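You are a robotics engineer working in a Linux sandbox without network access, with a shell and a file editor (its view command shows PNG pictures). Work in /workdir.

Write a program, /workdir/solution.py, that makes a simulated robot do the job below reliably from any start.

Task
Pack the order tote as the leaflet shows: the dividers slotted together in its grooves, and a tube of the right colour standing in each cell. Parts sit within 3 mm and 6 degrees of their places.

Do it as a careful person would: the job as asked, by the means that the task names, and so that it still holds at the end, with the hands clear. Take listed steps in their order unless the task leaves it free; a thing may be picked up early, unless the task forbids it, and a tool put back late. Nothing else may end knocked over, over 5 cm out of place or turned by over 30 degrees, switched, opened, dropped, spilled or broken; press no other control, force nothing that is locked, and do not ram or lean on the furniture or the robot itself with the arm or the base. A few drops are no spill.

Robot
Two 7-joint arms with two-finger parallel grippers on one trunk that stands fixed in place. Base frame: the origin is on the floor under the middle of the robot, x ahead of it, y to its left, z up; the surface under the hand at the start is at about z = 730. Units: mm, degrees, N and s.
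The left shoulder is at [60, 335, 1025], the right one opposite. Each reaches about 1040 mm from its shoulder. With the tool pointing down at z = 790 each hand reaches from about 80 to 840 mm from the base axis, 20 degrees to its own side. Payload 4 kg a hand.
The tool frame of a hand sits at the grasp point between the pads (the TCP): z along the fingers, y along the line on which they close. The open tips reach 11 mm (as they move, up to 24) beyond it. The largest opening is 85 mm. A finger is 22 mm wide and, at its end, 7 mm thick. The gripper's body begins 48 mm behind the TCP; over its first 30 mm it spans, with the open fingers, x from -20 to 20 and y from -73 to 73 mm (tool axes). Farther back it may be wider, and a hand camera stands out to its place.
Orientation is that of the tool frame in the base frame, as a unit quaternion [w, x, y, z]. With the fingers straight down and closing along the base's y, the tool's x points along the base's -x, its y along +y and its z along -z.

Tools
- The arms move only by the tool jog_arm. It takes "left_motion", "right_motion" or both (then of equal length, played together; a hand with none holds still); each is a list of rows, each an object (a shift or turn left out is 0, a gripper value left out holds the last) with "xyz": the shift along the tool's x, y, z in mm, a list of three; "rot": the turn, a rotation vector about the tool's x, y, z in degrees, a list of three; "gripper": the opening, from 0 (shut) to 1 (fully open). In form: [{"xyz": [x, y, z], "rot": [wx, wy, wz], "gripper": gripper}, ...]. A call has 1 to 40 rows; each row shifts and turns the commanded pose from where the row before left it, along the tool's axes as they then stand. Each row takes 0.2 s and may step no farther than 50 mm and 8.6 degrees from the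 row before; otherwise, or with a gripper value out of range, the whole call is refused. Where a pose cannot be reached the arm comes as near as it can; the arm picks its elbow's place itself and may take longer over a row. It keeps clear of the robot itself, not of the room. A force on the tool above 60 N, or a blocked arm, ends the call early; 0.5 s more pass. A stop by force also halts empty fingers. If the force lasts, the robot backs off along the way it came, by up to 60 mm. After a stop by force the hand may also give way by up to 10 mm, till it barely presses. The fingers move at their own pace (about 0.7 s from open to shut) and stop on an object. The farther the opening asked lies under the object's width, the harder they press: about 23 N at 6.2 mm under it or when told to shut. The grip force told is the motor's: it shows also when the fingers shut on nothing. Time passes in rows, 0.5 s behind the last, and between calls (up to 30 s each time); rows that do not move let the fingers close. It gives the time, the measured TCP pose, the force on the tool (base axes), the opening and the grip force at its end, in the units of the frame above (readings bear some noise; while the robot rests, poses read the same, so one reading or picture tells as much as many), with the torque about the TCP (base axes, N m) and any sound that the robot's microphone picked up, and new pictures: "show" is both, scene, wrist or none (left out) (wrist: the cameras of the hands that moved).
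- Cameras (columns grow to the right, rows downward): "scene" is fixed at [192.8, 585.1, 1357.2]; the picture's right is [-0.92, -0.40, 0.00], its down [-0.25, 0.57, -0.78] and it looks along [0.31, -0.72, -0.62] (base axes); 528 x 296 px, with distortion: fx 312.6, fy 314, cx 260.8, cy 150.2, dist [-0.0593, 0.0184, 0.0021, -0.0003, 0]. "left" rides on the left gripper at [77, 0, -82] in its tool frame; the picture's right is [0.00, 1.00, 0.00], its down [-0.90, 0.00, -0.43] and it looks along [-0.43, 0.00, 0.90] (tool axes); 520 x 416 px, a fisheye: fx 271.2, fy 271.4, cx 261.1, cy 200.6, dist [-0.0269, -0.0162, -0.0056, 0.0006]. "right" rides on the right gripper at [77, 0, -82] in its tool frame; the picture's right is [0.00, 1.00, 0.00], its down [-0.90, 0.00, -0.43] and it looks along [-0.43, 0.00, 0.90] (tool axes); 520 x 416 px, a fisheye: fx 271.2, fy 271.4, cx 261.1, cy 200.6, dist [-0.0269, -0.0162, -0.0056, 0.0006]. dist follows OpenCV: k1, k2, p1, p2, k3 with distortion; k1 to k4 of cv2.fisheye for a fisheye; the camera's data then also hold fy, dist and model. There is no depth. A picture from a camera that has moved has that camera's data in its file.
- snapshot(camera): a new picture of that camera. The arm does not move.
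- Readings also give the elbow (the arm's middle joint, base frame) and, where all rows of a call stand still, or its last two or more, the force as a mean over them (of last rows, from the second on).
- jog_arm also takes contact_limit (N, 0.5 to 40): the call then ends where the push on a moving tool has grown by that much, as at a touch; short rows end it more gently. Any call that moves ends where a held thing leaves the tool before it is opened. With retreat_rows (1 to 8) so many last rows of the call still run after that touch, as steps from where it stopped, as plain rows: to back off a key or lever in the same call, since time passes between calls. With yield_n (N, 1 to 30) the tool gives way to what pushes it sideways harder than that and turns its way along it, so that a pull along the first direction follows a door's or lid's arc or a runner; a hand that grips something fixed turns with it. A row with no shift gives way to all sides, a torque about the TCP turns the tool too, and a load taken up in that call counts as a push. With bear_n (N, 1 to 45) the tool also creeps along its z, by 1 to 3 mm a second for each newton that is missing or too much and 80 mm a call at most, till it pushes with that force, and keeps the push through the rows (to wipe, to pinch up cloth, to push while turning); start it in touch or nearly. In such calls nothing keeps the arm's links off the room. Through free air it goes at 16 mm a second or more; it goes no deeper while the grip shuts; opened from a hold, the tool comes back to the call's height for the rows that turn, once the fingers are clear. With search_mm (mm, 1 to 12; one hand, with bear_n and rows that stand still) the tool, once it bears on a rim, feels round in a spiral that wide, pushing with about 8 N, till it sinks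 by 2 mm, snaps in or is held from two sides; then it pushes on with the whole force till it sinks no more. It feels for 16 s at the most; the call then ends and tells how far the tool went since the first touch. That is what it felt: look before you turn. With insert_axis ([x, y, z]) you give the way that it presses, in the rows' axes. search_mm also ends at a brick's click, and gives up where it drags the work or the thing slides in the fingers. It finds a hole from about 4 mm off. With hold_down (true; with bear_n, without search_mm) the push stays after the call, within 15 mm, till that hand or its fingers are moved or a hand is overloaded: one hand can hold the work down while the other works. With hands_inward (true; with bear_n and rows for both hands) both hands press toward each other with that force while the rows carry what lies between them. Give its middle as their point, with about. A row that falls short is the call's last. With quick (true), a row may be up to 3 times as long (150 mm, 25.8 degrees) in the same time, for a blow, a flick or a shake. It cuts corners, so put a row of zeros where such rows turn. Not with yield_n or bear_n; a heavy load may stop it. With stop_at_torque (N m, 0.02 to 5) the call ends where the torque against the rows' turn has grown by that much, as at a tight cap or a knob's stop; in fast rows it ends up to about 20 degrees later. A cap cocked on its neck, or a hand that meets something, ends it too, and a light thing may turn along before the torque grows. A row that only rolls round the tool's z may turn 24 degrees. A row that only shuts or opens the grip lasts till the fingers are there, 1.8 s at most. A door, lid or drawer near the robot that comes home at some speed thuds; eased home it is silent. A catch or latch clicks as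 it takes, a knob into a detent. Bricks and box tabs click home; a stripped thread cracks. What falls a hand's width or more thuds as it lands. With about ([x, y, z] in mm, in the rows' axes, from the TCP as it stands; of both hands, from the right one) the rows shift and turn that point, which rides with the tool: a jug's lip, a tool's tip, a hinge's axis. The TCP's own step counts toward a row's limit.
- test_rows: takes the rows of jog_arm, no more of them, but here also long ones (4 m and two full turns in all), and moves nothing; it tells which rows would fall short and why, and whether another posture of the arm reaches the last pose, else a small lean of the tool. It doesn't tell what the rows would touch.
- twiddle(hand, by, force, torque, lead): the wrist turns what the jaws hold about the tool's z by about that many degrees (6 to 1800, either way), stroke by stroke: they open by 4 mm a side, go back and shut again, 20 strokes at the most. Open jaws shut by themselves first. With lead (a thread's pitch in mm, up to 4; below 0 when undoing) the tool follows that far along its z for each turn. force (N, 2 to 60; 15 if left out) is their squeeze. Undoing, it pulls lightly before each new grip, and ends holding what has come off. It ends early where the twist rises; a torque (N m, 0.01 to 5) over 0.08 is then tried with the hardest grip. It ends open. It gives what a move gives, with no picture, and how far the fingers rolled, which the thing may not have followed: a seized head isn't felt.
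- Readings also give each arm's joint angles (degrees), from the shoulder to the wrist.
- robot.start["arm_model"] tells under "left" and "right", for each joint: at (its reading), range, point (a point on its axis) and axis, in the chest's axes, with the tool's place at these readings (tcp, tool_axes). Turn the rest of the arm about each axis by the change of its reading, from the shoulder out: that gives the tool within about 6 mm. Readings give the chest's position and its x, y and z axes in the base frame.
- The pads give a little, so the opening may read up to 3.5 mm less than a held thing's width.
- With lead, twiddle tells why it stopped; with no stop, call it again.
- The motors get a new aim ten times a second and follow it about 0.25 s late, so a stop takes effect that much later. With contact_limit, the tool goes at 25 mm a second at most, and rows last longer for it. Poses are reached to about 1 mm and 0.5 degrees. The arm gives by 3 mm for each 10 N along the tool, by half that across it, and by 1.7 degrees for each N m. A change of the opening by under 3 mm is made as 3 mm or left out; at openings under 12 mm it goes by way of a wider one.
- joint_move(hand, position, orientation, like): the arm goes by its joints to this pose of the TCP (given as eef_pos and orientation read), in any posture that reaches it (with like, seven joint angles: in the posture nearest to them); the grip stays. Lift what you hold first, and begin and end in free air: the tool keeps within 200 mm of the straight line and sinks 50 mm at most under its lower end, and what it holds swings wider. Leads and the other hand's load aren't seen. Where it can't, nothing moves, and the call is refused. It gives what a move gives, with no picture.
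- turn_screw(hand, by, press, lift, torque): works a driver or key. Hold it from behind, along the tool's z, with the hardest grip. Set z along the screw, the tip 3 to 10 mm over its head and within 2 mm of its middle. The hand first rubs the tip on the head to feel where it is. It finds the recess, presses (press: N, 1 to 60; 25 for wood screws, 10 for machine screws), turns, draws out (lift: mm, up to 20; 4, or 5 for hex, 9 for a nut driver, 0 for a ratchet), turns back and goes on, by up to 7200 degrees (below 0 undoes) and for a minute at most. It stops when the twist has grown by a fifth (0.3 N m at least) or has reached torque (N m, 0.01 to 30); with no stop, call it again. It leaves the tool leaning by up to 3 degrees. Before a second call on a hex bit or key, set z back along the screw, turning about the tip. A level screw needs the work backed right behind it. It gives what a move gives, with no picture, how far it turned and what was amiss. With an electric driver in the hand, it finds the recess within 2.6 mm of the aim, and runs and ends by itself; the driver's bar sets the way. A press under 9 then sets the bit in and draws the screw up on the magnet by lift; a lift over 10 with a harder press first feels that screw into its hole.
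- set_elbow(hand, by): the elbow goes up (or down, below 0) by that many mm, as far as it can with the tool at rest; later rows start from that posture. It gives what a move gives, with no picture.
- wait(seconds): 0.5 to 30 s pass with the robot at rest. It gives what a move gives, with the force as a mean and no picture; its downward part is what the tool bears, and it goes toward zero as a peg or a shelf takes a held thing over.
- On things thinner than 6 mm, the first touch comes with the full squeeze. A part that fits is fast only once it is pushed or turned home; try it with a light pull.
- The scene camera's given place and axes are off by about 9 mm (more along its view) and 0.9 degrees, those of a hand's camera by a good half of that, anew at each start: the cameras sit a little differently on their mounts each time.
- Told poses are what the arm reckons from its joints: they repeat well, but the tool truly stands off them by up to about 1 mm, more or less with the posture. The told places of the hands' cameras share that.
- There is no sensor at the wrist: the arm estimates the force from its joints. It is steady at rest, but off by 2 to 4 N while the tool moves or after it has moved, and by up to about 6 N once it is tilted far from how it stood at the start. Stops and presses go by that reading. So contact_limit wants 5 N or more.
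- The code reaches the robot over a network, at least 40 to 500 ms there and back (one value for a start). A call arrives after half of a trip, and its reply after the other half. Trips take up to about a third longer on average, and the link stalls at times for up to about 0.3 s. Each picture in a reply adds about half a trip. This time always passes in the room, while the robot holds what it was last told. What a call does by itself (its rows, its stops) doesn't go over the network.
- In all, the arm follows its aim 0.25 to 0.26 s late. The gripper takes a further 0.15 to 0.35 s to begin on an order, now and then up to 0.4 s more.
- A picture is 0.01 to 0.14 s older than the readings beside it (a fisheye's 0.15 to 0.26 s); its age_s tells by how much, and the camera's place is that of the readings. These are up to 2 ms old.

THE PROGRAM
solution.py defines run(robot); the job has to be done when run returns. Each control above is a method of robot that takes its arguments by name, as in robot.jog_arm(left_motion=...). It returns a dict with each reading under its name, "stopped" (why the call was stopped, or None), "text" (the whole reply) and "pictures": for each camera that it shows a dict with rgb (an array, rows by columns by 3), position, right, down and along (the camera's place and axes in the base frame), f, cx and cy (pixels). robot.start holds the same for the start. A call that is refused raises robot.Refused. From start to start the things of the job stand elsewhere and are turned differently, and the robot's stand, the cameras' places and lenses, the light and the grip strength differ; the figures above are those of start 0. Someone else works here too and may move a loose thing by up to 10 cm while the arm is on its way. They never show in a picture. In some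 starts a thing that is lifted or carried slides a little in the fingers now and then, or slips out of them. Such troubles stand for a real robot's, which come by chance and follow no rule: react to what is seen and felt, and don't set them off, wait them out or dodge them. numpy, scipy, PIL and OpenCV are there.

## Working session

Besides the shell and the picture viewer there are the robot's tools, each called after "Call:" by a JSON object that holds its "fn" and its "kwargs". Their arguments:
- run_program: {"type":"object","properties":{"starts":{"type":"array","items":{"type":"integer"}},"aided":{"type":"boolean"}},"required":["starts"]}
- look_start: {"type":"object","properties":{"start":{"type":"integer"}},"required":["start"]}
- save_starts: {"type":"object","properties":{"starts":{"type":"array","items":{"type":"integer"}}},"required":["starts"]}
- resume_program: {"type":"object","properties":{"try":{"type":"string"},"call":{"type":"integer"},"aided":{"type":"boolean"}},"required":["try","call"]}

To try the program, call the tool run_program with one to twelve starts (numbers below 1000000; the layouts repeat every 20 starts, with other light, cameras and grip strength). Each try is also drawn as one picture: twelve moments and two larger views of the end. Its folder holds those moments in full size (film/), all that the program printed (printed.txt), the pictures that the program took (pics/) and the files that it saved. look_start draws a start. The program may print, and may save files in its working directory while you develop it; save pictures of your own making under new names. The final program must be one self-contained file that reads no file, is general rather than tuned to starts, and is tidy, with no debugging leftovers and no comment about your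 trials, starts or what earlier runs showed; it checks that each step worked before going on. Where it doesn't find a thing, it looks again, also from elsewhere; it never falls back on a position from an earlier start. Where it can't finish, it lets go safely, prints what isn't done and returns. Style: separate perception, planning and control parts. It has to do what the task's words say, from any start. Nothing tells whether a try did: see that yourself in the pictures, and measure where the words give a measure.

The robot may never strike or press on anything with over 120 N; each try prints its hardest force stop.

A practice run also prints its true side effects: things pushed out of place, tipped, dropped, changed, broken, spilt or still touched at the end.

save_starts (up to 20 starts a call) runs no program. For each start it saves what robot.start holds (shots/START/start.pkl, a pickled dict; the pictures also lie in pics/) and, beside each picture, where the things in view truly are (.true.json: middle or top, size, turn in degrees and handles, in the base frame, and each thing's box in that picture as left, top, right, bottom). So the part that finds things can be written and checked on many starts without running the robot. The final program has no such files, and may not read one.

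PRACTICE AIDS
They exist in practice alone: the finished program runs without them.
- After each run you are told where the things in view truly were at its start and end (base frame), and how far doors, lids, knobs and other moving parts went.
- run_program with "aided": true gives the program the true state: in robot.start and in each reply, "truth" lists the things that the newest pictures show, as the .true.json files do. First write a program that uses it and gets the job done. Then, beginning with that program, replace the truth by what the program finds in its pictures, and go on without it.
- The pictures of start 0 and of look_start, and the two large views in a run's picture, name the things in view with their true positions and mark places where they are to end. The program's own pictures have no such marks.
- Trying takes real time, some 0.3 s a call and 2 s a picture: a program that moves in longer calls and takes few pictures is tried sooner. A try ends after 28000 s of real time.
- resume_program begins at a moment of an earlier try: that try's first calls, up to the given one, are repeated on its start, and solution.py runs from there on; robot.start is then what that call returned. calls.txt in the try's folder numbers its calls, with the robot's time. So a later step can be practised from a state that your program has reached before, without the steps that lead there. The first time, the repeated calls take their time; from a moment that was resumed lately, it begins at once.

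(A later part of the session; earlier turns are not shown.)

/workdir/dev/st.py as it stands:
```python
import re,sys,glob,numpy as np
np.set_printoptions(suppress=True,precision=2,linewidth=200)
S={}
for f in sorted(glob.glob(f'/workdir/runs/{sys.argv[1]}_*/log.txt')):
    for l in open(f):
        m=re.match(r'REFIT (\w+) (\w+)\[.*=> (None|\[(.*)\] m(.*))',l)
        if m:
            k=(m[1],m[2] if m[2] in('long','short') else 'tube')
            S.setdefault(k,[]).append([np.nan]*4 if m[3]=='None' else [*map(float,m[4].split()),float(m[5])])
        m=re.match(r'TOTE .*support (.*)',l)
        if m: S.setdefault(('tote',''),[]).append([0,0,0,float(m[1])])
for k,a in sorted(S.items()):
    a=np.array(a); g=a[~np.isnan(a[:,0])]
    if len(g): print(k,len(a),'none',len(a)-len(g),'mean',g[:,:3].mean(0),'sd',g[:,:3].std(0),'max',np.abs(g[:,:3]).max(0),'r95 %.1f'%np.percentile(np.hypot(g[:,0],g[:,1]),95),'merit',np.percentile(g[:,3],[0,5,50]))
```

```bash
cd /workdir && cat src/20_views.py src/21_tote.py src/25_observe.py
```

```text
# ----------------------------------------------------------------------------------------------
# Perception: views and edge fitting
# ----------------------------------------------------------------------------------------------

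BRIGHT = np.array([1.0, 1.0, 1.0]) / 3
BLUISH = np.array([-0.7, 0.0, 0.7])
LIT_CARD = np.array([0.6, 0.35, 0.05])
CARD = np.zeros(3)      # in place of a colour mix: go by the view's card map


def chroma(rgb):
    """Redness and yellowness, whatever the brightness."""
    red, green, blue = np.moveaxis(rgb + 2, -1, 0)
    total = red + green + blue
    return (red - green) / total, ((red + green) / 2 - blue) / total


def cap_colours(rgb):
    """For each cap colour, how surely each pixel has it."""
    a, b = chroma(cv2.GaussianBlur(rgb, (0, 0), 0.8))
    lit = ramp(rgb.max(-1), 25, 40)
    vivid = np.maximum(ramp(b, 0.19, 0.23), ramp(b, 0.085, 0.115) * ramp(rgb[..., 1], 155, 185))
    return {"red": lit * ramp(a - 0.5 * b, 0.025, 0.065),
            "blue": lit * ramp(-b, 0.07, 0.11),
            "green": lit * ramp(-a, 0.075, 0.105) * ramp(b + 0.22 * a, -0.003, 0.009),
            "yellow": lit * ramp(b - 2.8 * a, 0.025, 0.06) * ramp(a, -0.05, -0.025) * vivid}


def card_colour(rgb, on_tote):
    """How surely each pixel shows a divider: a brown that is more ochre than the wood, or any brown on the tote."""
    red, green, blue = np.moveaxis(np.log(cv2.GaussianBlur(rgb, (0, 0), 0.7) + 2), -1, 0)
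    warm, yellow = red - green, green - blue
    ochre = yellow + 0.5 * warm + 0.07 * green
    brown = (ramp(warm, 0.0, 0.07) * ramp(warm, 0.55, 0.45) * ramp(yellow, 0.12, 0.18) * ramp(yellow, 1.05, 0.9)
             * ramp(rgb.max(-1), 14, 22))

    def spread(image):
        return cv2.blur(cv2.blur(image, (121, 121)), (121, 121))

    usual = wood = min(np.median(np.append(ochre[brown > 0.5], 0.75)), 0.85)
    for _ in range(3):
        plain = brown * (ochre < wood + 0.05) * (1 - on_tote)
        wood = (spread(plain * ochre) + 0.02 * usual) / (spread(plain) + 0.02)
    return (brown * np.maximum(ramp(ochre - wood, 0.06, 0.15), on_tote)).astype(np.float32)


class HandCamera:
    """What is learnt about a hand's camera: its true place on the hand and its colour cast."""

    def __init__(self):
        self.mount = CAMERA
        self.gain = np.ones(3, np.float32)


class View:
    """A fisheye picture with the pose of the hand that took it."""

    def __init__(self, picture, tcp, opening, camera, tote=None):
        u, _, vt = np.linalg.svd(np.column_stack([picture["right"], picture["down"], picture["along"]]))
        self.tool = Pose(tcp, u @ vt @ CAMERA.R.T)
        self.camera, self.opening, self.tote = camera, opening, tote
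        self.focal = np.array([picture["f"], picture.get("fy", picture["f"])])
        self.centre = np.array([picture["cx"], picture["cy"]])
        self.lens = np.r_[np.asarray(picture["dist"], float)[3::-1], 1.0]
        self.raw = cv2.GaussianBlur(np.asarray(picture["rgb"], np.float32), (0, 0), 0.7)
        self.refresh()

    def refresh(self):
        """Takes over the camera's present calibration."""
        self.pose = self.tool @ self.camera.mount
        self.rgb = self.raw * self.camera.gain
        rims = [self.tote.to_world(np.array([[1, 1, 0], [1, -1, 0], [-1, -1, 0], [-1, 1, 0]]) * [*TOTE_OUTER, 0]
                                   * 0.97)] if self.tote else []
        self.caps, self.card = cap_colours(self.rgb), card_colour(self.rgb, self.silhouette(rims))
        lit = ndimage.binary_fill_holes(cv2.blur(self.raw.max(2), (5, 5)) > 9)
        v, u = np.indices(lit.shape)
        clear = (lit & (np.hypot(u - self.centre[0], v - self.centre[1]) < 272)).astype(np.uint8)
        for prism in hand_prisms(self.opening):
            corners = self.project(self.tool.to_world(prism_corners(*prism)))
            cv2.fillConvexPoly(clear, cv2.convexHull(corners.astype(np.int32)), 0)
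        margin = 31 if self.camera.mount is CAMERA else 9
        self.clear = cv2.erode(clear, np.ones((margin, margin), np.uint8)).astype(np.float32)
        self.clear[:3] = self.clear[-3:] = self.clear[:, :3] = self.clear[:, -3:] = 0

    def project(self, points, pose=None):
        q = (pose or self.pose).to_local(points)
        radius = np.hypot(q[..., 0], q[..., 1]) + 1e-9
        angle = np.minimum(np.arctan2(radius, q[..., 2]), 1.25)
        scale = angle * np.polyval(self.lens, angle ** 2) / radius
        return q[..., :2] * scale[..., None] * self.focal + self.centre

    def silhouette(self, polygons):
        """An image that is 1 where the view shows one of these flat polygons."""
        image = np.zeros(self.raw.shape[:2], np.uint8)
        for corners in polygons:
            border = np.vstack(np.linspace(corners, np.roll(corners, -1, 0), 8, endpoint=False, axis=1))
            cv2.fillPoly(image, [self.project(border).round().astype(np.int32)], 1)
        return image

    def rays(self, pixels):
        q = (np.asarray(pixels, float) - self.centre) / self.focal
        radius = np.linalg.norm(q, axis=-1, keepdims=True) + 1e-9
        angle = radius
        for _ in range(8):
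            angle = radius / np.polyval(self.lens, angle ** 2)
        return np.concatenate([q * np.sin(angle) / radius, np.cos(angle)], -1) @ self.pose.R.T

    def on_plane(self, pixels, point, normal=UP):
        rays = self.rays(pixels)
        return self.pose.p + rays * ((point - self.pose.p) @ normal / (rays @ normal))[..., None]

    def sees(self, points):
        return sample(self.clear, self.project(points)) > 0.99


def sample(image, pixels):
    """The image's values at any array of pixel places; zero outside of it."""
    flat = np.asarray(pixels, np.float32).reshape(-1, 2)
    padded = np.zeros((-(-max(len(flat), 1) // 4096) * 4096, 2), np.float32)
    padded[:len(flat)] = flat
    values = cv2.remap(image, padded.reshape(-1, 4096, 2), None, cv2.INTER_LINEAR)
    return values.reshape(len(padded), -1)[:len(flat)].reshape(np.shape(pixels)[:-1] + image.shape[2:])


@dataclass
class Edges:
    """Points on a thing's edges in its own frame. The colour mix should rise toward one side."""

    points: np.ndarray
    tangents: np.ndarray
    toward: np.ndarray
    mix: np.ndarray

    @staticmethod
    def line(start, end, toward, mix, spacing=5.0):
        start, end = np.asarray(start, float), np.asarray(end, float)
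        count = max(2, int(np.linalg.norm(end - start) / spacing) + 1)
        return Edges(np.linspace(start, end, count), *(np.tile(v, (count, 1)) for v in
                                                        (unit(end - start), np.asarray(toward, float), mix)))

    @staticmethod
    def join(parts):
        return Edges(*(np.vstack(column) for column in zip(*(vars(part).values() for part in parts))))

    def where(self, keep):
        return Edges(*(column[keep] for column in vars(self).values()))


@dataclass
class Match:
    """Where a view shows a thing's edge points: pixels on the edges, their normals, and how many were sought."""

    view: View
    points: np.ndarray
    pixels: np.ndarray
    normals: np.ndarray
    sought: int

    def misfit(self, pose, camera_pose=None):
        return ((self.view.project(pose.to_world(self.points), camera_pose) - self.pixels) * self.normals).sum(1)

    def agreeing(self, pose):
        """How many edge points bear out a pose, allowing for the little that the arm stands off its reading."""
        errors = self.misfit(pose)
        weighted = self.normals.T / (1 + (errors / 1.5) ** 2)
        shift = np.linalg.solve(weighted @ self.normals + np.eye(2), weighted @ errors)
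        return np.count_nonzero(np.abs(errors - self.normals @ np.clip(shift, -1.2, 1.2)) < 1.0)


def match_edges(view, pose, edges, reach, least=0.035):
    """Looks across each edge point, up to reach pixels, for the colour step that it should make."""
    edges = edges.where(view.sees(pose.to_world(edges.points)))
    pixels = view.project(pose.to_world(edges.points))
    along = unit(view.project(pose.to_world(edges.points + 0.3 * edges.tangents)) - pixels)
    normals = along[:, ::-1] * [-1.0, 1.0]
    side = ((view.project(pose.to_world(edges.points + 0.3 * edges.toward)) - pixels) * normals).sum(1)
    normals *= np.where(side < 0, -1.0, 1.0)[:, None]
    offsets = np.arange(-reach - 1.5, reach + 1.51, 0.5)
    spots = (pixels[:, None, None] + offsets[:, None, None] * normals[:, None, None]
             + np.arange(-2.0, 2.1)[:, None] * along[:, None, None])
    colours = sample(view.rgb, spots).mean(2)
    profile = (colours * edges.mix[:, None]).sum(2) / (colours.mean((1, 2))[:, None] + 10)
    profile += 0.2 * sample(view.card, spots).mean(2) * ~edges.mix.any(1, keepdims=True)
    step, offsets = profile[:, 4:] - profile[:, :-4], offsets[2:-2]
    peaks = (step[:, 1:-1] >= step[:, :-2]) & (step[:, 1:-1] > step[:, 2:])
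    merit = np.where(peaks, step[:, 1:-1] * (1 - 0.5 * (offsets[1:-1] / reach) ** 2), 0)
    best, rows = merit.argmax(1) + 1, np.arange(len(pixels))
    before, top, after = (step[rows, best + k] for k in (-1, 0, 1))
    shift = offsets[best] + 0.25 * (before - after) / np.minimum(before - 2 * top + after, -1e-9)
    found = merit[rows, best - 1] > least
    return Match(view, edges.points[found], (pixels + shift[:, None] * normals)[found], normals[found], len(pixels))


SHIFT = np.eye(6)[[0, 1]]
SLIDE = np.eye(6)[[0, 1, 5]]
SHIFT_AND_RISE = np.eye(6)[[0, 1, 2]]
SLIDE_AND_RISE = np.eye(6)[[0, 1, 2, 5]]
ANY_MOVE = np.eye(6)


def support(matches, pose):
    """The share of the edge points in sight that bear out a pose."""
    return sum(match.agreeing(pose) for match in matches) / max(sum(match.sought for match in matches), 12)


def fit_pose(views, outline, pose, freedom, reaches=(6, 4, 2.5)):
    """Moves a thing within its freedom till outline(view, pose) lies on the views' edges. Gives pose and support."""
    for reach in reaches:
        matches = [match_edges(view, pose, outline(view, pose), reach) for view in views]

        def misfit(at):
            return np.concatenate([match.misfit(at) for match in matches])

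        for scale in (reach / 2, reach / 3, reach / 4):
            errors = misfit(pose)
            slopes = np.column_stack([(misfit(nudged(pose, 0.05 * move)) - errors) / 0.05 for move in freedom])
            weighted = slopes.T / (1 + (errors / scale) ** 2)
            change = np.linalg.solve(weighted @ slopes + 0.3 * np.eye(len(freedom)), -weighted @ errors)
            pose = nudged(pose, change @ freedom)
    return pose, support(matches, pose)


# ----------------------------------------------------------------------------------------------
# Perception: the tote, and the cameras' calibration on it
# ----------------------------------------------------------------------------------------------

RIM_COLOUR = np.array([0.89, 1.0, 1.0])


def rim_edges(view, tote):
    """The rim's inner and outer edges. The tote's frame lies in the middle of its rim."""
    eye, parts = tote.to_local(view.pose.p), []
    for axis, side in itertools.product((0, 1), (-1.0, 1.0)):
        out, along = side * np.eye(3)[axis], np.eye(3)[1 - axis] * (TOTE_INNER[1 - axis] - 4)
        inner, outer = out * TOTE_INNER[axis], out * TOTE_OUTER[axis]
        parts.append(Edges.line(inner - along, inner + along, out, BRIGHT))
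        wall_in_sight = (eye - outer) @ out / eye[2]
        if not -0.02 < wall_in_sight < 0.1:
            parts.append(Edges.line(outer - along, outer + along, -out, BRIGHT if wall_in_sight > 0 else BLUISH))
    return Edges.join(parts)


def refit_tote(views, tote, parts):
    """The tote as the views show it close to this pose, past any of these parts that hide its rim; or None."""
    def outline(view, pose):
        edges = rim_edges(view, pose)
        sight_lines = np.linspace(pose.to_world(edges.points), view.pose.p, 50)[:35]
        hidden = np.zeros(len(edges.points), bool)
        for part in parts:
            hidden |= Solid.of(part).gaps(sight_lines).min(0) < 1.5
        return edges.where(~hidden)

    tote, _ = fit_pose(views, outline, tote, SLIDE)
    rims = [outline(view, tote) for view in views]
    for axis in (0, 1):
        sides = [match_edges(view, tote, rim.where(rim.toward[:, axis] != 0), 2.5) for view, rim in zip(views, rims)]
        if support(sides, tote) < 0.45:
            return None
    return tote


def search_tote(view, middle, span, yaws):
    """The best place for the rim within span of a point: a bluish band with darker inside and warmer outside."""
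    pitch, best = 2.0, (-np.inf, None)
    for yaw in yaws:
        frame = Pose(middle, turn(yaw * UP))
        pixels = view.project(plane_grid(frame, span + 100, span + 100, pitch))
        colours, clear = sample(view.rgb, pixels), sample(view.clear, pixels)
        light = colours @ BRIGHT + 10
        blue, light, sides = colours @ BLUISH / light, np.log(light), []
        for axis, side in itertools.product((0, 1), (-1, 1)):
            def band(image, beyond):
                distance = (TOTE_INNER[axis] + TOTE_OUTER[axis]) / 2 + beyond
                return np.roll(image, -side * int(round(distance / pitch)), axis)

            def excess(image, beyond, full):
                return np.clip((band(image, 0) - band(image, beyond)) / full, 0, 1) * band(clear, beyond)

            merit = excess(light, -6, 0.3) + np.maximum(excess(blue, 6, 0.25), excess(light, 6, 0.3))
            merit *= np.clip(band(blue, 0) * 8 + 2, 0, 1) * band(clear, 0) / 2
            sides.append(ndimage.uniform_filter1d(merit, int(2 * TOTE_INNER[1 - axis] / pitch), 1 - axis))
        border = int(100 / pitch)
        merit = (np.sqrt(np.maximum(sides, 0)).mean(0) ** 2)[border:-border, border:-border]
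        i, j = np.unravel_index(merit.argmax(), merit.shape)
        if merit[i, j] > best[0]:
            best = merit[i, j], Pose(frame.to_world([i * pitch - span, j * pitch - span, 0]), frame.R)
    return best[1], best[0]


def find_tote(view, middle, span, yaws, freedom=SLIDE):
    """The tote near a point, or None."""
    tote, merit = search_tote(view, middle, span, yaws)
    tote, share = fit_pose([view], rim_edges, tote, freedom, (7, 5, 3, 2.5))
    return tote if merit > 0.3 and share > 0.5 else None


def calibrate(camera, views, tote):
    """Finds the camera's true mount and the tote from views of it. Gives the tote, or None if they disagree."""
    yaws = heading(tote.R[:, 0]) + np.array([-3.0, 0.0, 3.0])
    seen = [(view, find_tote(view, tote.p, 30, yaws, SLIDE_AND_RISE)) for view in views]
    views = [view for view, pose in seen if pose]
    matches = [match_edges(view, pose, rim_edges(view, pose), 2.5) for view, pose in seen if pose]
    if len(views) < 4:
        return None

    def unpack(x):
        return nudged(tote, x[:3] @ SLIDE), nudged(CAMERA, x[3:])

    def misfit(x):
        pose, mount = unpack(x)
        return np.concatenate([m.misfit(pose, m.view.tool @ mount) for m in matches] + [x[3:6] / 5, x[6:] / 0.6])

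    x = least_squares(misfit, np.zeros(9), loss="soft_l1").x
    for _ in range(2):
        x = least_squares(misfit, x, loss="cauchy", f_scale=0.7).x
        pose, camera.mount = unpack(x)
        for view in views:
            view.refresh()
        matches = [match_edges(view, pose, rim_edges(view, pose), 2.5) for view in views]
    agreeing = sum(np.count_nonzero(np.abs(m.misfit(pose)) < 1.2) > 0.5 * m.sought for m in matches)
    if agreeing < 4:
        return None
    band = np.vstack([Edges.line([x, -75, 0], [x, 75, 0], UP, UP).points for x in (-64.6, 64.6)])
    colours = np.vstack([sample(view.raw, view.project(pose.to_world(band))) + 1 for view in views])
    camera.gain = (RIM_COLOUR / np.median(colours / colours[:, 1:2], 0)).astype(np.float32)
    for view in views:
        view.refresh()
    return pose


# ----------------------------------------------------------------------------------------------
# Perception: keeping the scene up to date
# ----------------------------------------------------------------------------------------------


def refit_part(views, part, tote, freedom=None):
    """The part as the views show it close to where it should be, or None."""
    if part.is_tube:
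        seen = refit_tube(views, part, (SHIFT if part.upright else SLIDE) if freedom is None else freedom)
        return seen if seen.merit > 0.55 else None
    seen = refit_divider(views, part, tote, SLIDE if freedom is None else freedom)
    return seen if seen.merit > 0.5 else None


def shown_at(views, place, tote):
    """The part as the views show it, if it sits at this place; else None."""
    seen = refit_part(views, place, tote, SHIFT if place.is_tube else np.vstack([SLIDE_AND_RISE, [0, 0, 0, *place.pose.R[:, 1]]]))
    return seen if seen and sits_at(seen, place) else None


def observe(scene, views, point):
    """Enters what several views of a point show around it, and strikes out what they no longer show there."""
    def covered(place, radius, count):
        on_leaflet = Solid(scene.leaflet.frame, scene.leaflet.half_size).gaps(place) < 5
        return (np.linalg.norm((place - point)[:2]) < radius and not on_leaflet
                and sum(bool(view.sees(place)) for view in views) >= count)

    scene.loose = [part for part in scene.loose if not (
        covered(part.pose.p, 170, 3) if part.is_tube else covered(part.middle, 125, 3))]
    for slot in scene.slots:
        place = scene.in_base(slot)
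        if not (slot.is_tube or slot in scene.filled) and covered(place.pose.p, 170, 2) and shown_at(views, place, scene.tote):
            scene.filled.append(slot)
    known = [part for part in scene.parts() if not part.is_tube]
    kinds = [kind for kind in scene.unaccounted() if kind in DIVIDER_LENGTH]
    found = find_tubes(views, scene.tote, lambda place: covered(place, 240, 2))
    if kinds and len(views) > 2:
        found += [part for part in find_dividers(views, scene.tote, point, 210, known, kinds) if covered(part.middle, 160, 3)]
    for part in found:
        slot = scene.slot_of(part)
        if slot is None:
            same = [other for other in scene.loose
                    if other.is_tube == part.is_tube and np.linalg.norm(other.pose.p - part.pose.p) < 25]
            if all(part.merit > other.merit for other in same):
                scene.loose = [other for other in scene.loose if other not in same] + [part]
        elif slot not in scene.filled:
            scene.filled.append(slot)
```

```bash
cd /workdir && cat src/22_tubes.py src/23_dividers.py src/24_leaflet.py
```

```text
# ----------------------------------------------------------------------------------------------
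# Perception: tubes
# ----------------------------------------------------------------------------------------------

CAP_MIX = {"red": [0.7, -0.8, 0.0], "blue": [-0.5, -0.2, 0.7], "green": [-0.6, 1.0, -0.6], "yellow": [0.0, 0.7, -0.8]}
CAP_AXES = np.array([turn(tilt * level(around)) @ UP
                     for tilt, count in ((0, 1), (22, 6), (45, 10), (68, 14), (90, 20), (115, 12), (145, 8))
                     for around in np.arange(count) * 360 / count])


def frame_along(axis):
    return turn(unit(np.cross(UP, axis) + [1e-9, 0, 0]) * angle_between(UP, axis))


def cap_outline(colour):
    """The outline function of a cap: its silhouette, and where it meets the body."""
    mix = np.array(CAP_MIX[colour])

    def outline(view, pose):
        eye = pose.to_local(view.pose.p)
        facing = np.degrees(np.arccos(min(1.0, CAP_RADIUS / (np.hypot(*eye[:2]) + 1e-9))))
        angles = np.arange(-175.0, 180.0, 10.0)
        out = np.array([level(heading(eye) + angle) for angle in angles])
        near = np.abs(angles) < facing

        def arc(keep, z, toward, mix):
            return Edges(out * CAP_RADIUS + z * UP, np.cross(UP, out), toward + 0 * out, mix + 0 * out).where(keep)

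        parts = [arc(~near, 0, -out, mix) if eye[2] > 0 else arc(near, 0, -UP, mix), arc(near, -CAP_LENGTH, UP, mix)]
        if pose.R[2, 2] > 0.8 and np.hypot(*eye[:2]) > 0.3 * eye[2] + CAP_RADIUS:
            parts.append(arc(near & (np.abs(angles) < 60), 0, -out, BRIGHT))
        if np.hypot(*eye[:2]) > 0.6 * abs(eye[2]):
            for side in (level(heading(eye) - facing), level(heading(eye) + facing)):
                parts.append(Edges.line(side * CAP_RADIUS - 3 * UP, side * CAP_RADIUS - (CAP_LENGTH - 3) * UP,
                                        -side, mix, 3.0))
        return Edges.join(parts)

    return outline


def cap_merit(views, colour, tops, axes):
    """For many places of a cap: how well its outline fits the colour, and in how many views."""
    angles = np.radians(np.arange(-77, 78, 22))[:, None, None]
    merits = []
    for view in views:
        back = unit(view.pose.p - tops)
        across = unit(np.cross(axes, back) + 1e-6 * view.pose.R[:, 0])
        near, upward = np.cos(angles) * np.cross(across, axes), np.cos(angles) * np.cross(back, across)
        across = np.sin(angles) * across
        end_in_sight = np.sign((back * axes).sum(1, keepdims=True))
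        edge = tops + np.vstack([CAP_RADIUS * (across - end_in_sight * near),
                                 CAP_RADIUS * (across + near) - CAP_LENGTH * axes])
        out = np.vstack([across + upward, across - upward])
        inner, outer = view.project(edge - 2.5 * out), view.project(edge + 2.5 * out)
        clear = sample(view.clear, inner) * sample(view.clear, outer)
        step = sample(view.caps[colour], inner) * (1 - 0.7 * sample(view.caps[colour], outer))
        merits.append(np.where(clear.mean(0) > 0.7, (step * clear).sum(0) / (clear.sum(0) + 1e-6), np.nan))
    count = np.isfinite(merits).sum(0)
    spare = np.where(count > 2, np.nan_to_num(merits, nan=1.0).min(0), 0)
    return (np.nansum(merits, 0) - 0.7 * spare) / np.maximum(count - 0.7 * (count > 2), 1), count


def colour_spots(view, colour, least_radius):
    """Middles and radii, in pixels, of the roundish patches of a cap colour."""
    mask = ((view.caps[colour] > 0.5) & (view.clear > 0)).astype(np.uint8)
    depth = cv2.GaussianBlur(cv2.distanceTransform(mask, cv2.DIST_L2, 5), (0, 0), max(1.0, least_radius / 3))
    size = 2 * int(least_radius) + 1
    v, u = np.nonzero((depth >= cv2.dilate(depth, np.ones((size, size), np.uint8))) & (depth > least_radius))
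    return np.column_stack([u, v]).astype(float), depth[v, u]


def label_merit(views, pose):
    """How much the stretch beyond a cap looks like a printed label: colourless, and both light and dark."""
    merits = []
    for view in views:
        facing = heading(pose.to_local(view.pose.p))
        points = pose.to_world([CAP_RADIUS * level(facing + angle) - (CAP_LENGTH + depth) * UP
                                for angle in range(-45, 46, 6) for depth in range(2, 16, 2)])
        colours = sample(view.rgb, view.project(points[view.sees(points)]))
        if len(colours) > 60:
            light = colours @ BRIGHT
            plain = ramp(np.hypot(*chroma(colours)), 0.1, 0.06).mean()
            merits.append(plain * (0.3 + ramp(np.percentile(light, 85) - np.percentile(light, 15), 10, 70)))
    return np.mean(merits) if merits else 0.0


def refit_tube(views, tube, freedom=ANY_MOVE):
    return Part(tube.kind, *fit_pose(views, cap_outline(tube.kind), tube.pose, freedom, (5, 3, 2.5)))


def rested_tube(views, tube, tote):
    """Refits a tube as standing or lying on a floor if it nearly does so; gives None otherwise."""
    standing = tube.tilt < 8
    heights = floors_at(tote, tube.middle) + (TUBE_LENGTH if standing else TUBE_RADIUS)
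    height = heights[np.abs(heights - tube.pose.p[2]).argmin()]
    if abs(height - tube.pose.p[2]) > 3.5 or not (standing or abs(tube.tilt - 90) < 7):
        return None
    axis = UP if standing else level(heading(tube.pose.R[:, 2]))
    pose = Pose(tube.pose.p, frame_along(axis)).at_height(height)
    return refit_tube(views, tube.at(pose), SHIFT if standing else SLIDE)


def is_borne(tube, tote):
    """Whether there is something for a tube in this pose to rest on."""
    tilt = np.radians(tube.tilt)
    lowest = tube.middle[2] - TUBE_LENGTH / 2 * abs(np.cos(tilt)) - TUBE_RADIUS * np.sin(tilt)
    return over_tote(tote, tube.middle, 25) or -RIM_OVER_TABLE - 6 < lowest - tote.p[2] < 15 - RIM_OVER_BOARD


def tube_on_ray(views, colour, view, pixel, tote):
    """The tube whose cap shows at a pixel, or None."""
    ray, table = view.rays(pixel), tote.p[2] - RIM_OVER_TABLE

    def best(heights, axes):
        centres = view.pose.p + ray * ((heights - view.pose.p[2]) / ray[2])[:, None]
        centres, axes = np.repeat(centres, len(axes), 0), np.tile(axes, (len(heights), 1))
        places = centres + axes * CAP_LENGTH / 2
        merit, count = cap_merit(views, colour, places, axes)
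        k = np.argmax(merit * (count >= min(2, len(views))) * ((places - TUBE_LENGTH * axes)[:, 2] > table - 8))
        return Part(colour, Pose(places[k], frame_along(axes[k])), merit[k])

    floors = floors_at(tote, view.on_plane(pixel, tote.p + 15 * UP))
    guesses = [best(np.array([floor + TUBE_LENGTH - CAP_LENGTH / 2]), UP[None]) for floor in floors]
    standing = [rested_tube(views, guess, tote) for guess in guesses if guess.merit > 0.4]
    tube = max(filter(None, standing), key=lambda tube: tube.merit + 0.005 * tube.pose.p[2], default=None)
    if len(views) > 1 and not (tube and tube.merit > 0.85):
        guess = best(np.arange(table + 10, table + 140, 4.0), CAP_AXES)
        if guess.merit > 0.45:
            free = refit_tube(views, guess)
            flipped = refit_tube(views, free.at(free.pose @ Pose(-CAP_LENGTH * UP, turn([180, 0, 0]))))
            free = max(free, flipped, key=lambda way: way.merit + 0.3 * label_merit(views, way.pose)
                       - (way.pose.to_world(-TUBE_LENGTH * UP)[2] < table - 8))
            free = rested_tube(views, free, tote) or Part(colour, free.pose, free.merit - 0.12)
            if is_borne(free, tote) and (tube is None or free.merit > tube.merit):
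                tube = free
    if tube and tube.merit > 0.5 and cap_merit(views, colour, tube.pose.p[None], tube.pose.R[None, :, 2])[0] > 0.5:
        return tube
    return None


def find_tubes(views, tote, wanted):
    """All tubes that the views show at places that wanted(point) accepts."""
    tubes = []
    for colour in CAP_MIX:
        spots = [(radius, view, pixel) for view in views for pixel, radius in zip(*colour_spots(view, colour, 4))]
        for radius, view, pixel in sorted(spots, key=lambda spot: -spot[0]):
            ray = view.rays(pixel)
            if ray[2] > -0.5 or not any(wanted(view.on_plane(pixel, tote.p + z * UP)) for z in (-43, 17)):
                continue
            caps = [tube.pose.to_world([0, 0, -CAP_LENGTH / 2]) for tube in tubes if tube.kind == colour]
            if any(np.linalg.norm(np.cross(cap - view.pose.p, ray)) < TUBE_RADIUS + 2 for cap in caps):
                continue
            tube = tube_on_ray(views, colour, view, pixel, tote)
            if tube and wanted(tube.pose.p):
                tubes.append(tube)
    kept = []
    for tube in sorted(tubes, key=lambda tube: -tube.merit):
        if all(np.linalg.norm(tube.pose.p - other.pose.p) > 1.5 * TUBE_RADIUS for other in kept):
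            kept.append(tube)
    return kept


# ----------------------------------------------------------------------------------------------
# Perception: dividers
# ----------------------------------------------------------------------------------------------


def in_sight(view, points, tote):
    """Which points a view shows, with neither the hand nor a wall of the tote in the way."""
    eye, local = tote.to_local(view.pose.p), tote.to_local(points)
    at_rim = eye[:2] + (local[..., :2] - eye[:2]) * (eye[2] / (eye[2] - local[..., 2:]))
    enters, passes = (np.abs(at_rim) < TOTE_INNER).all(-1), (np.abs(at_rim) > TOTE_OUTER).any(-1)
    return view.sees(points) & ((local[..., 2] > 0) | np.where(over_tote(tote, points), enters, passes))


def plate_border(kind, spacing):
    """A divider's border, each point with the way into the plate."""
    corners = plate_corners(kind)
    ways = unit(np.roll(corners, -1, 0) - corners)
    return Edges.join(Edges.line(corners[k - 1] + 4 * ways[k - 1], corners[k] - 4 * ways[k - 1], ways[k], CARD, spacing)
                      for k in range(4))


def top_strip(kind):
    """Both edges of a divider's lit top, which is all that shows well of it inside the tote."""
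    end = np.array([DIVIDER_LENGTH[kind] / 2 - 5, 0, 0])
    sides = np.array([[0, -1, 0], [0, 1, 0]]) * DIVIDER_THICKNESS / 2
    return Edges.join(Edges.line(side - end, side + end, unit(-side), LIT_CARD, 4.0) for side in sides)


def plate_outline(kind, tote):
    """The outline function of a divider: its silhouette. Standing, its shadowed foot gives way to its lit top."""
    border, strip = plate_border(kind, 4.0), top_strip(kind)

    def outline(view, pose):
        eye = pose.to_local(view.pose.p)
        across = unit(np.cross(border.tangents, border.points - eye))
        depth = (across * border.toward).sum(1)
        across *= np.where(depth < 0, -1, 1)[:, None]
        faces = np.sign(across) * [0, DIVIDER_THICKNESS / 2, 0]
        edges = Edges(border.points - faces, border.tangents, across, border.mix)
        edges = edges.where((np.abs(depth) > 0.12) | (border.toward[:, 0] == 0))
        if pose.R[2, 2] > 0.998 and over_tote(tote, pose.p):
            edges = strip
        elif pose.R[2, 2] > 0.998:
            edges = Edges.join([edges.where(edges.points[:, 2] > 10 - DIVIDER_HEIGHT),
                                strip.where(strip.points[:, 1] * eye[1] > 0)])
        return edges.where(in_sight(view, pose.to_world(edges.points), tote))

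    return outline


def plate_merit(views, taken, tote, kind, middles, turns, margin):
    """For many poses of a divider: how well there is card inside its border and none outside of it."""
    border = plate_border(kind, 13.0)
    points, tangents, inward = (np.einsum("nij,kj->nki", turns, v) for v in
                                (border.points + DIVIDER_HEIGHT / 2 * UP, border.tangents, border.toward))
    points += middles[:, None]
    ends = border.toward[:, :1] != 0
    total, weight = 0.0, 0.0
    for view, known in zip(views, taken):
        across = unit(np.cross(tangents, points - view.pose.p))
        across *= np.where((across * inward).sum(-1, keepdims=True) < 0, -1, 1)
        inner = view.project(points + margin * inward)
        outer = view.project(points - (margin + 1.5) * np.where(ends, inward, across))
        seen = in_sight(view, points, tote) * (1 - 0.8 * sample(known, inner))
        beyond = sample(view.card, outer) * (1 - 0.6 * sample(known, outer))
        total += (seen * sample(view.card, inner) * (1 - beyond)).sum(1)
        weight += seen.sum(1)
    return total / np.maximum(weight, 0.5 * len(views) * len(border.points))


def search_plate(views, taken, tote, kind, middle, yaw):
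    """The best pose for a divider about a place and heading, by ever finer random trials."""
    chance, count = np.random.default_rng(0), 500
    middles = middle + chance.normal(size=(count, 3)) * [14, 6, 8] @ turn(yaw * UP).T
    turns = turn(yaw * UP) @ turn(chance.normal(size=(count, 1)) * [0, 8, 0]) @ turn(
        chance.uniform(-90, 90, (count, 1)) * [1, 0, 0])
    corners = plate_corners(kind) + DIVIDER_HEIGHT / 2 * UP
    for size in 0.75 ** np.arange(9):
        sunk = np.maximum(tote.p[2] - RIM_OVER_TABLE - 2 - middles[:, 2] - (turns[:, 2] @ corners.T).min(1), 0)
        merit = plate_merit(views, taken, tote, kind, middles, turns, 1.5 + 5 * size) - 0.02 * sunk
        order = np.argsort(-merit)[:25]
        best = Part(kind, Pose(middles[order[0]], turns[order[0]]) @ Pose(DIVIDER_HEIGHT / 2 * UP), merit[order[0]])
        parents = np.tile(order, 10)
        jitter = size * chance.normal(size=(len(parents), 6)) * (np.arange(len(parents)) >= len(order))[:, None]
        middles = middles[parents] + np.einsum("nij,nj->ni", turns[parents], jitter[:, :3] * [7, 4, 5])
        turns = turns[parents] @ turn(jitter[:, 3:] * [12, 4, 3])
    return best


def slot_contrast(views, divider):
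    """How clearly the slots show where they belong: in a long divider's top edge, in a short one's bottom edge."""
    places, depths = ((-PITCH, 0, PITCH), (6, 18)) if divider.kind == "long" else ((-PITCH / 2, PITCH / 2), (30, 42))
    points = np.array([[[(x + aside, 0, -z) for aside in (-6, 0, 6)] for z in np.linspace(*depths, 6)] for x in places])
    points, contrast = divider.pose.to_world(points), 0.0
    for view in views:
        shade = np.log(sample(view.rgb, view.project(points)) + 5).mean(1)
        dips = np.minimum(np.abs(shade[:, 1] - shade[:, 0]).max(1), np.abs(shade[:, 1] - shade[:, 2]).max(1))
        contrast += np.minimum(dips, 0.3) @ view.sees(points).all((1, 2))
    return contrast


def refit_divider(views, divider, tote, freedom=ANY_MOVE):
    return Part(divider.kind, *fit_pose(views, plate_outline(divider.kind, tote), divider.pose, freedom, (4, 3, 2.5)))


def settled_divider(views, taken, tote, guess):
    """Fits a roughly placed divider and tells its top edge. Standing or lying flat on a floor is preferred."""
    free = refit_divider(views, guess, tote)
    flipped = free.at(free.pose @ Pose(-DIVIDER_HEIGHT * UP, turn([180, 0, 0])))
    free = max(free, flipped, key=lambda way: slot_contrast(views, way) + 0.05 * way.pose.R[2, 2])
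    along, floors, rests = level(heading(free.pose.R[:, 0])), floors_at(tote, free.middle), []
    if free.tilt < 12 and abs(free.pose.p[2] - floors[0] - DIVIDER_HEIGHT) < 9:
        rests.append(Pose(free.pose.p, turn(heading(along) * UP)).at_height(floors[0] + DIVIDER_HEIGHT))
    if abs(free.pose.R[2, 1]) > 0.985:
        normal = np.sign(free.pose.R[2, 1]) * UP
        flat = Pose(free.pose.p, np.column_stack([along, normal, np.cross(along, normal)]))
        heights = np.append(floors, floors[0] + RAIL_SIZE) + DIVIDER_THICKNESS / 2
        rests += [flat.at_height(height) for height in heights if abs(height - free.middle[2]) < 5]
    fits = [free] + [refit_divider(views, free.at(pose), tote, SLIDE) for pose in rests]
    merits = plate_merit(views, taken, tote, free.kind, np.array([fit.middle for fit in fits]),
                         np.array([fit.pose.R for fit in fits]), 2.5)
    best = np.argmax(merits + 0.1 * (np.arange(len(fits)) > 0))
    return Part(free.kind, fits[best].pose, merits[best])


def hidden_by(view, dividers):
    image = view.silhouette(divider.pose.to_world(plate_corners(divider.kind)) for divider in dividers)
    return cv2.dilate(image, np.ones((9, 9), np.uint8)).astype(np.float32)


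def find_dividers(views, tote, middle, span, known, kinds):
    """The dividers within span of a point, other than the known ones. kinds lists those that there may be."""
    pitch, kinds, found = 3.0, list(kinds), []
    table = plane_grid(Pose(middle).at_height(tote.p[2] - RIM_OVER_TABLE), span, span, pitch)
    space = table[:, :, None] + np.arange(1.5, 100, 4.5)[:, None] * UP
    pixels, seen = [view.project(space) for view in views], np.array([in_sight(view, space, tote) for view in views])
    hull = np.where(seen, [sample(view.card, at) for view, at in zip(views, pixels)], 1).min(0) * (seen.sum(0) >= 3)
    yaws, bars = np.arange(0, 180, 7.5), []
    for yaw in yaws:
        offsets = np.abs(plane_grid(Pose([0, 0, 0]), 54, 54, pitch) @ turn(yaw * UP))
        bars.append((offsets[..., 0] < 52) * ramp(offsets[..., 1], 7, 2))
    for _ in range(len(kinds) + 3):
        taken = [hidden_by(view, known + found) for view in views]
        fresh = hull * ((seen * [1 - sample(image, at) for image, at in zip(taken, pixels)]).sum(0) > 1.5)
        plan = np.minimum(fresh.sum(2), 8)
        ridges = np.array([cv2.filter2D(plan, -1, bar / bar.sum(), borderType=cv2.BORDER_CONSTANT) for bar in bars])
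        k, i, j = np.unravel_index(ridges.argmax(), ridges.shape)
        if ridges[k, i, j] < 0.8 or not kinds:
            break
        offsets = np.abs((table - table[i, j]) @ turn(yaws[k] * UP))
        ridge = (offsets[..., 0] < 70) & (offsets[..., 1] < 8)
        seed = np.average(space[ridge].reshape(-1, 3), 0, fresh[ridge].ravel())
        guess = max((search_plate(views, taken, tote, kind, seed, yaws[k]) for kind in sorted(set(kinds))),
                    key=lambda guess: guess.merit)
        hull[ridge] = 0
        if guess.merit > 0.45:
            found.append(settled_divider(views, taken, tote, guess))
            kinds.remove(guess.kind)
    return found


# ----------------------------------------------------------------------------------------------
# Perception: the leaflet
# ----------------------------------------------------------------------------------------------


@dataclass
class Leaflet:
    """The colours of its plan by row (far to near) and column (left to right), and the room that its stand takes."""

    rows: list
    frame: Pose
    half_size: np.ndarray


def printed_dots(view, colour):
    """Rays through the middles of the small round patches of a colour."""
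    pixels, radii = colour_spots(view, colour, 2.2)
    pixels, radii = pixels[radii < 14], radii[radii < 14]
    ring = np.array([level(angle)[:2] for angle in range(0, 360, 15)])
    for _ in range(6):
        inside = sum(sample(view.caps[colour], pixels[:, None] + ring * (radii[:, None, None] + beyond))
                     for beyond in (0.0, 0.7, 1.4))
        pixels = pixels + 0.8 * (inside[..., None] * ring).mean(1)
    return view.rays(pixels)


def dots_in_space(views):
    """Every point at which two views may show the same dot, and its colour."""
    points, colours = [np.zeros((0, 3))], []
    for colour in CAP_MIX:
        rays = [printed_dots(view, colour) for view in views]
        for (first, a), (second, b) in itertools.combinations(zip(views, rays), 2):
            base, a, b = second.pose.p - first.pose.p, a[:, None], b[None]
            normal = np.cross(a, b)
            square = (normal ** 2).sum(-1) + 1e-9
            reach = (np.cross(base, b) * normal).sum(-1) / square
            meet = (np.abs(normal @ base) < 2.5 * np.sqrt(square)) & (square > 0.04) & (reach > 120) & (reach < 600)
            points.append((first.pose.p + reach[..., None] * a)[meet])
            colours += [colour] * len(points[-1])
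    return np.vstack(points), np.array(colours)


def find_plan(points):
    """Indices of twelve points that form a small square lattice of three level rows of four, the top row first."""
    tree, best = cKDTree(points), (0.2, None)
    places = np.array([(1.0, row, column) for row in range(3) for column in range(4)])
    for i, j in tree.query_pairs(100.0):
        if np.cross(points[i], points[j])[2] > 0:
            i, j = j, i
        step = (points[j] - points[i]) / 3
        pitch = np.linalg.norm(step)
        if pitch < 12 or abs(step[2]) > 0.15 * pitch:
            continue
        drops = (points - points[i]) / 2
        square = (np.abs(np.linalg.norm(drops, axis=1) / pitch - 1) < 0.2) & (np.abs(drops @ step) < 0.2 * pitch ** 2)
        for drop in drops[square & (drops[:, 2] < -0.3 * pitch)]:
            members = tree.query(places @ [points[i], drop, step])[1]
            lattice = places @ np.linalg.lstsq(places, points[members], rcond=None)[0]
            miss = np.linalg.norm(lattice - points[members], axis=1).max() / pitch
            if miss < best[0] and len(set(members)) == 12:
                best = miss, members
    return best[1]


def read_leaflet(views, table_z):
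    """Reads the leaflet's picture from above, or gives None."""
    points, colours = dots_in_space(views)
    members = find_plan(points) if len(points) >= 12 else None
    if members is None:
        return None
    dots = points[members].reshape(3, 4, 3)
    right = unit((dots[:, -1] - dots[:, 0]).sum(0) * [1, 1, 0])
    normal = unit(np.cross(right, (dots[0] - dots[-1]).sum(0)))
    sheet = Pose(dots.mean((0, 1)), np.column_stack([right, np.cross(normal, right), normal]))
    sheet = sheet.moved(sheet.R[:, 1] * (table_z - sheet.p[2]) / sheet.R[2, 1])
    across = np.arange(-500.0, 500.0, 2.0)
    strip = sheet.to_world(np.stack(np.broadcast_arrays(across[:, None], np.arange(10.0, 130.0, 4.0), 0.0), -1))
    whiteness = []
    for view in views:
        colours_seen = sample(view.rgb, view.project(strip))
        white = (np.hypot(*chroma(colours_seen)) < 0.055) & (colours_seen @ BRIGHT > 90)
        whiteness.append(np.where(view.sees(strip).mean(1) > 0.5, white.mean(1), 1.0))
    runs, _ = ndimage.label(ndimage.uniform_filter1d(np.min(whiteness, 0), 5) > 0.2)
    width = across[runs == runs[len(across) // 2]]
    half_size = np.array([np.ptp(width) / 2, 160.0, 70.0])
    return Leaflet(colours[members].reshape(3, 4).tolist(),
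                   Pose(sheet.to_world([width.mean(), 145.0, -70.0]), sheet.R), half_size)
```

```bash
cd /workdir && python3 dev/st.py 013; cat dev/harness.py dev/trace.py dev/drops.py dev/ed.py dev/ev.sh; dev/build.sh
```

```text
('hand_over', 'short') 1 none 0 mean [-1.2  1.8  4.8] sd [0. 0. 0.] max [1.2 1.8 4.8] r95 2.2 merit [0.51 0.51 0.51]
('hand_over', 'tube') 5 none 0 mean [ 1.    2.24 -0.1 ] sd [1.38 2.39 1.15] max [3.  5.7 1.7] r95 5.4 merit [0.79 0.82 0.96]
('pick', 'long') 12 none 0 mean [-0.5  -0.33  0.  ] sd [0.34 0.26 0.  ] max [1.1 0.8 0. ] r95 1.1 merit [0.76 0.76 0.79]
('pick', 'short') 19 none 0 mean [-0.39  0.03  0.  ] sd [0.33 0.65 0.  ] max [1.  2.2 0. ] r95 1.3 merit [0.66 0.8  0.93]
('pick', 'tube') 73 none 2 mean [-0.11 -0.16  0.  ] sd [0.45 0.39 0.  ] max [1.6 1.6 0. ] r95 1.3 merit [0.63 0.77 0.94]
('put', 'long') 12 none 0 mean [0.21 0.02 0.18] sd [0.15 0.06 0.44] max [0.5 0.1 0.8] r95 0.5 merit [0.92 0.93 0.95]
('put', 'short') 18 none 0 mean [0.01 0.11 0.39] sd [0.04 0.3  0.63] max [0.1 0.5 1.5] r95 0.5 merit [1. 1. 1.]
('put', 'tube') 46 none 0 mean [0.06 0.12 0.  ] sd [0.54 0.68 0.  ] max [1.2 2.5 0. ] r95 1.3 merit [0.85 0.88 0.98]


# ======================= dev harness =======================
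import pickle, builtins, time, traceback
np.set_printoptions(suppress=True, precision=1, linewidth=200)
_log = open('log.txt', 'w')
def log(*a): builtins.print(*a, file=_log, flush=True)
class Spy:
    def __init__(s, robot):
        s.robot = robot; s.start = robot.start; s.Refused = robot.Refused; s.n = 0; s.tag = ''; s.truth = robot.start.get('truth') or []; s.last = robot.start
    def __getattr__(s, name):
        def call(**k):
            r = getattr(s.robot, name)(**k); s.n += 1
            if name == 'test_rows':
                log('  #%d test_rows' % s.n, r['text'][:300].replace('\n', ' | ')); return r
            s.last = r; s.truth = r.get('truth') or s.truth
            side = k.get('hand') or ('left' if 'left_motion' in k else 'right')
            q = r[side + '_orientation']; yl = yaw_and_lean(Rotation.from_quat([*q[1:], q[0]]).as_matrix())
            log('  #%d %s%s t%.0f' % (s.n, side[0], '' if name == 'jog_arm' else ' ' + name, r['t']), np.array(r[side + '_eef_pos']), 'y%.0f' % yl[0], yl[1].round() if np.abs(yl[1]).max() > 1 else '',
                'o%.1f' % r[side + '_opening'], 'F', np.array(r[side + '_ft_force']).round(), 'J', np.array(r[side + '_joint angles']).round().astype(int), 'E', np.array(r[side + '_elbow']).round().astype(int), 'PIC ' + s.tag if r.get('pictures') else '', ('STOP ' + r['stopped'][10:90]) if r['stopped'] else '')
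            for cam, pic in (r.get('pictures') or {}).items():
                d = dict(pic); d.update(side=cam, tag=s.tag, truth=r.get('truth'))
                if cam != 'scene': d.update(tcp=np.array(r[cam + '_eef_pos']), open=r[cam + '_opening'])
                pickle.dump(d, open('v%03d_%s%s.pkl' % (s.n, cam[0], '_' + s.tag if s.tag else ''), 'wb'))
            return r
        return call
# tags pictures, logs plans and scene updates, compares with truth when aided
def brief(p): return 'None' if p is None else '%s%s%s m%.2f' % (p.kind, p.middle.round(1), '' if p.upright else ' z%s x%s' % (p.pose.R[:, 2].round(2).tolist(), p.pose.R[:, 0].round(2).tolist()), p.merit)
SPY = []
def _tagged(cls, name):
    f = getattr(cls, name)
    def g(self, *a, **k):
        old = SPY[0].tag; SPY[0].tag = name if name != 'look' else old
        if name in ('inspect',): log('INSPECT', np.round(a[0]))
        if name == 'carry_out': log('PLAN', a[0].sign, brief(a[0].part), '->', a[1].kind, a[1].pose.p.round(), 'open %.0f' % a[0].grasp.opening, 'grip', a[0].grasp.grip.p.round(), 'HO %s' % a[0].handover.place.p if a[0].handover else '')
        try: return f(self, *a, **k)
        finally:
            SPY[0].tag = old
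            if name == 'calibrate':
                c = self.arms[a[0]].camera; log('CAL', a[0], c.mount.p, c.gain.round(2), self.scene.tote.p, heading(self.scene.tote.R[:, 0]).round(2))
                CAL['lr'[a[0] < 0]] = (c.mount.p, c.mount.R, c.gain, self.scene.tote.p, self.scene.tote.R); pickle.dump(CAL, open('cal.pk', 'wb'))
            if name == 'read_the_leaflet' and self.scene.leaflet: log('LEAF', ' '.join(''.join(k[0] for k in r) for r in self.scene.leaflet.rows), self.scene.leaflet.frame.p.round(), self.scene.leaflet.half_size)
            if name == 'inspect': log('SCENE filled', len(self.scene.filled), 'missing', self.scene.unaccounted(), 'loose', len(self.scene.loose))
    setattr(cls, name, g)
CAL = {}
for _n in ('find_the_tote', 'calibrate', 'read_the_leaflet', 'inspect'): _tagged(Workplace, _n)
for _n in ('carry_out', 'pick', 'hand_over', 'seat', 'put', 'put_away'): _tagged(Packer, _n)
_refit_part, _fit_pose, _refit_tube, _refit_divider = refit_part, fit_pose, refit_tube, refit_divider
def refit_part(views, part, tote, *a, **k):
    r = _refit_part(views, part, tote, *a, **k); log('REFIT', SPY[0].tag, brief(part), '=>', 'None' if r is None else '%s m%.2f' % ((r.middle - part.middle).round(1), r.merit)); return r
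_refit_tote = refit_tote
def refit_tote(*a):
    r = _refit_tote(*a)
    if r is None or r.gap_to(a[1])[0] > 2.5: log('TOTE', SPY[0].tag, r and r.p.round(1))
    return r
def print(*a):
    log('PRINT', *a)
    if 'Setback' not in a[0]: builtins.print(str(a[0])[:100])
_run = run
def run(robot):
    SPY.append(Spy(robot)); t0 = time.process_time()
    try: _run(SPY[0])
    except Exception: log(traceback.format_exc()); builtins.print(traceback.format_exc()[-600:])
    log('END t', SPY[0].last['t'], 'cpu %.0f' % (time.process_time() - t0))
def truth_line():
    out = []
    for t in SPY[0].truth:
        c = t.get('centre'); tube = 'tube' in t['name']
        if c is not None and (t.get('tilt', 0) > 3 or min(abs(c[2] - z) for z in ((777, 768, 781) if tube else (763, 767))) > 1.5): out.append('%s%s t%.0f y%.0f' % (t['name'].split()[0], np.round(c, 1), t.get('tilt', 0), t.get('yaw', 0)))
    return '; '.join(out)
_observe = observe
def observe(scene, views, point):
    _observe(scene, views, point)
    log('ODD', '; '.join(brief(p) for p in scene.loose if not p.upright or p.merit < 0.6), '|| TRUE', truth_line())
# deliberately lets go of loads while carrying them, to practise the recoveries (dev only)
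import random
RNG = random.Random(); DROP = dict(tube=0.45, divider=0.0); DROPPED = Counter()
_jog0 = Arm._jog
def _jog(self, rows, show="none", **options):
    if self.load and SPY[0].tag == 'seat' and show == 'wrist' and not options:
        key = len(self.scene.filled); DROPPED[key] += 1
        if DROPPED[key] == 1 and RNG.random() < DROP['tube' if self.load.is_tube else 'divider']:
            k = RNG.randint(1, max(1, len(rows) - 4)); load, self.load = self.load, None
            rows = [dict(r) for r in rows[:k + 3]]; rows[k]['gripper'] = (self.opening + 14) / 85
            _jog0(self, rows); _jog0(self, [{'gripper': 0.0}]); self.aim = self.pose
            log('DROP', name_of(load), 'row', k, self.pose.p.round())
            raise Setback('(test) dropped a ' + name_of(load))
    return _jog0(self, rows, show, **options)
Arm._jog = _jog
def sub(f,a,b,n=1):
    f='/workdir/src/'+f if '/' not in f else f
    s=open(f).read(); assert s.count(a)>=1,(f,a); open(f,'w').write(s.replace(a,b) if n==0 else s.replace(a,b,n))
def between(f,a,b,new):
    f='/workdir/src/'+f if '/' not in f else f
    s=open(f).read(); i=s.index(a); j=s.index(b,i) if b else len(s); open(f,'w').write(s[:i]+new+s[j:])
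#!/bin/bash
grep -h "^DROP\|^PRINT\|^ODD\|^PLAN.*\(HO\| z\[\)\|Trace\|^TOTE\|None$" /workdir/runs/$1/log.txt | grep -v "(test)\|^ODD  || TRUE $\|REFIT inspect" | sed 's/ x\[[^]]*\]//g; s/  */ /g' | uniq | cut -c1-${2:-200}
1924 solution.py
```

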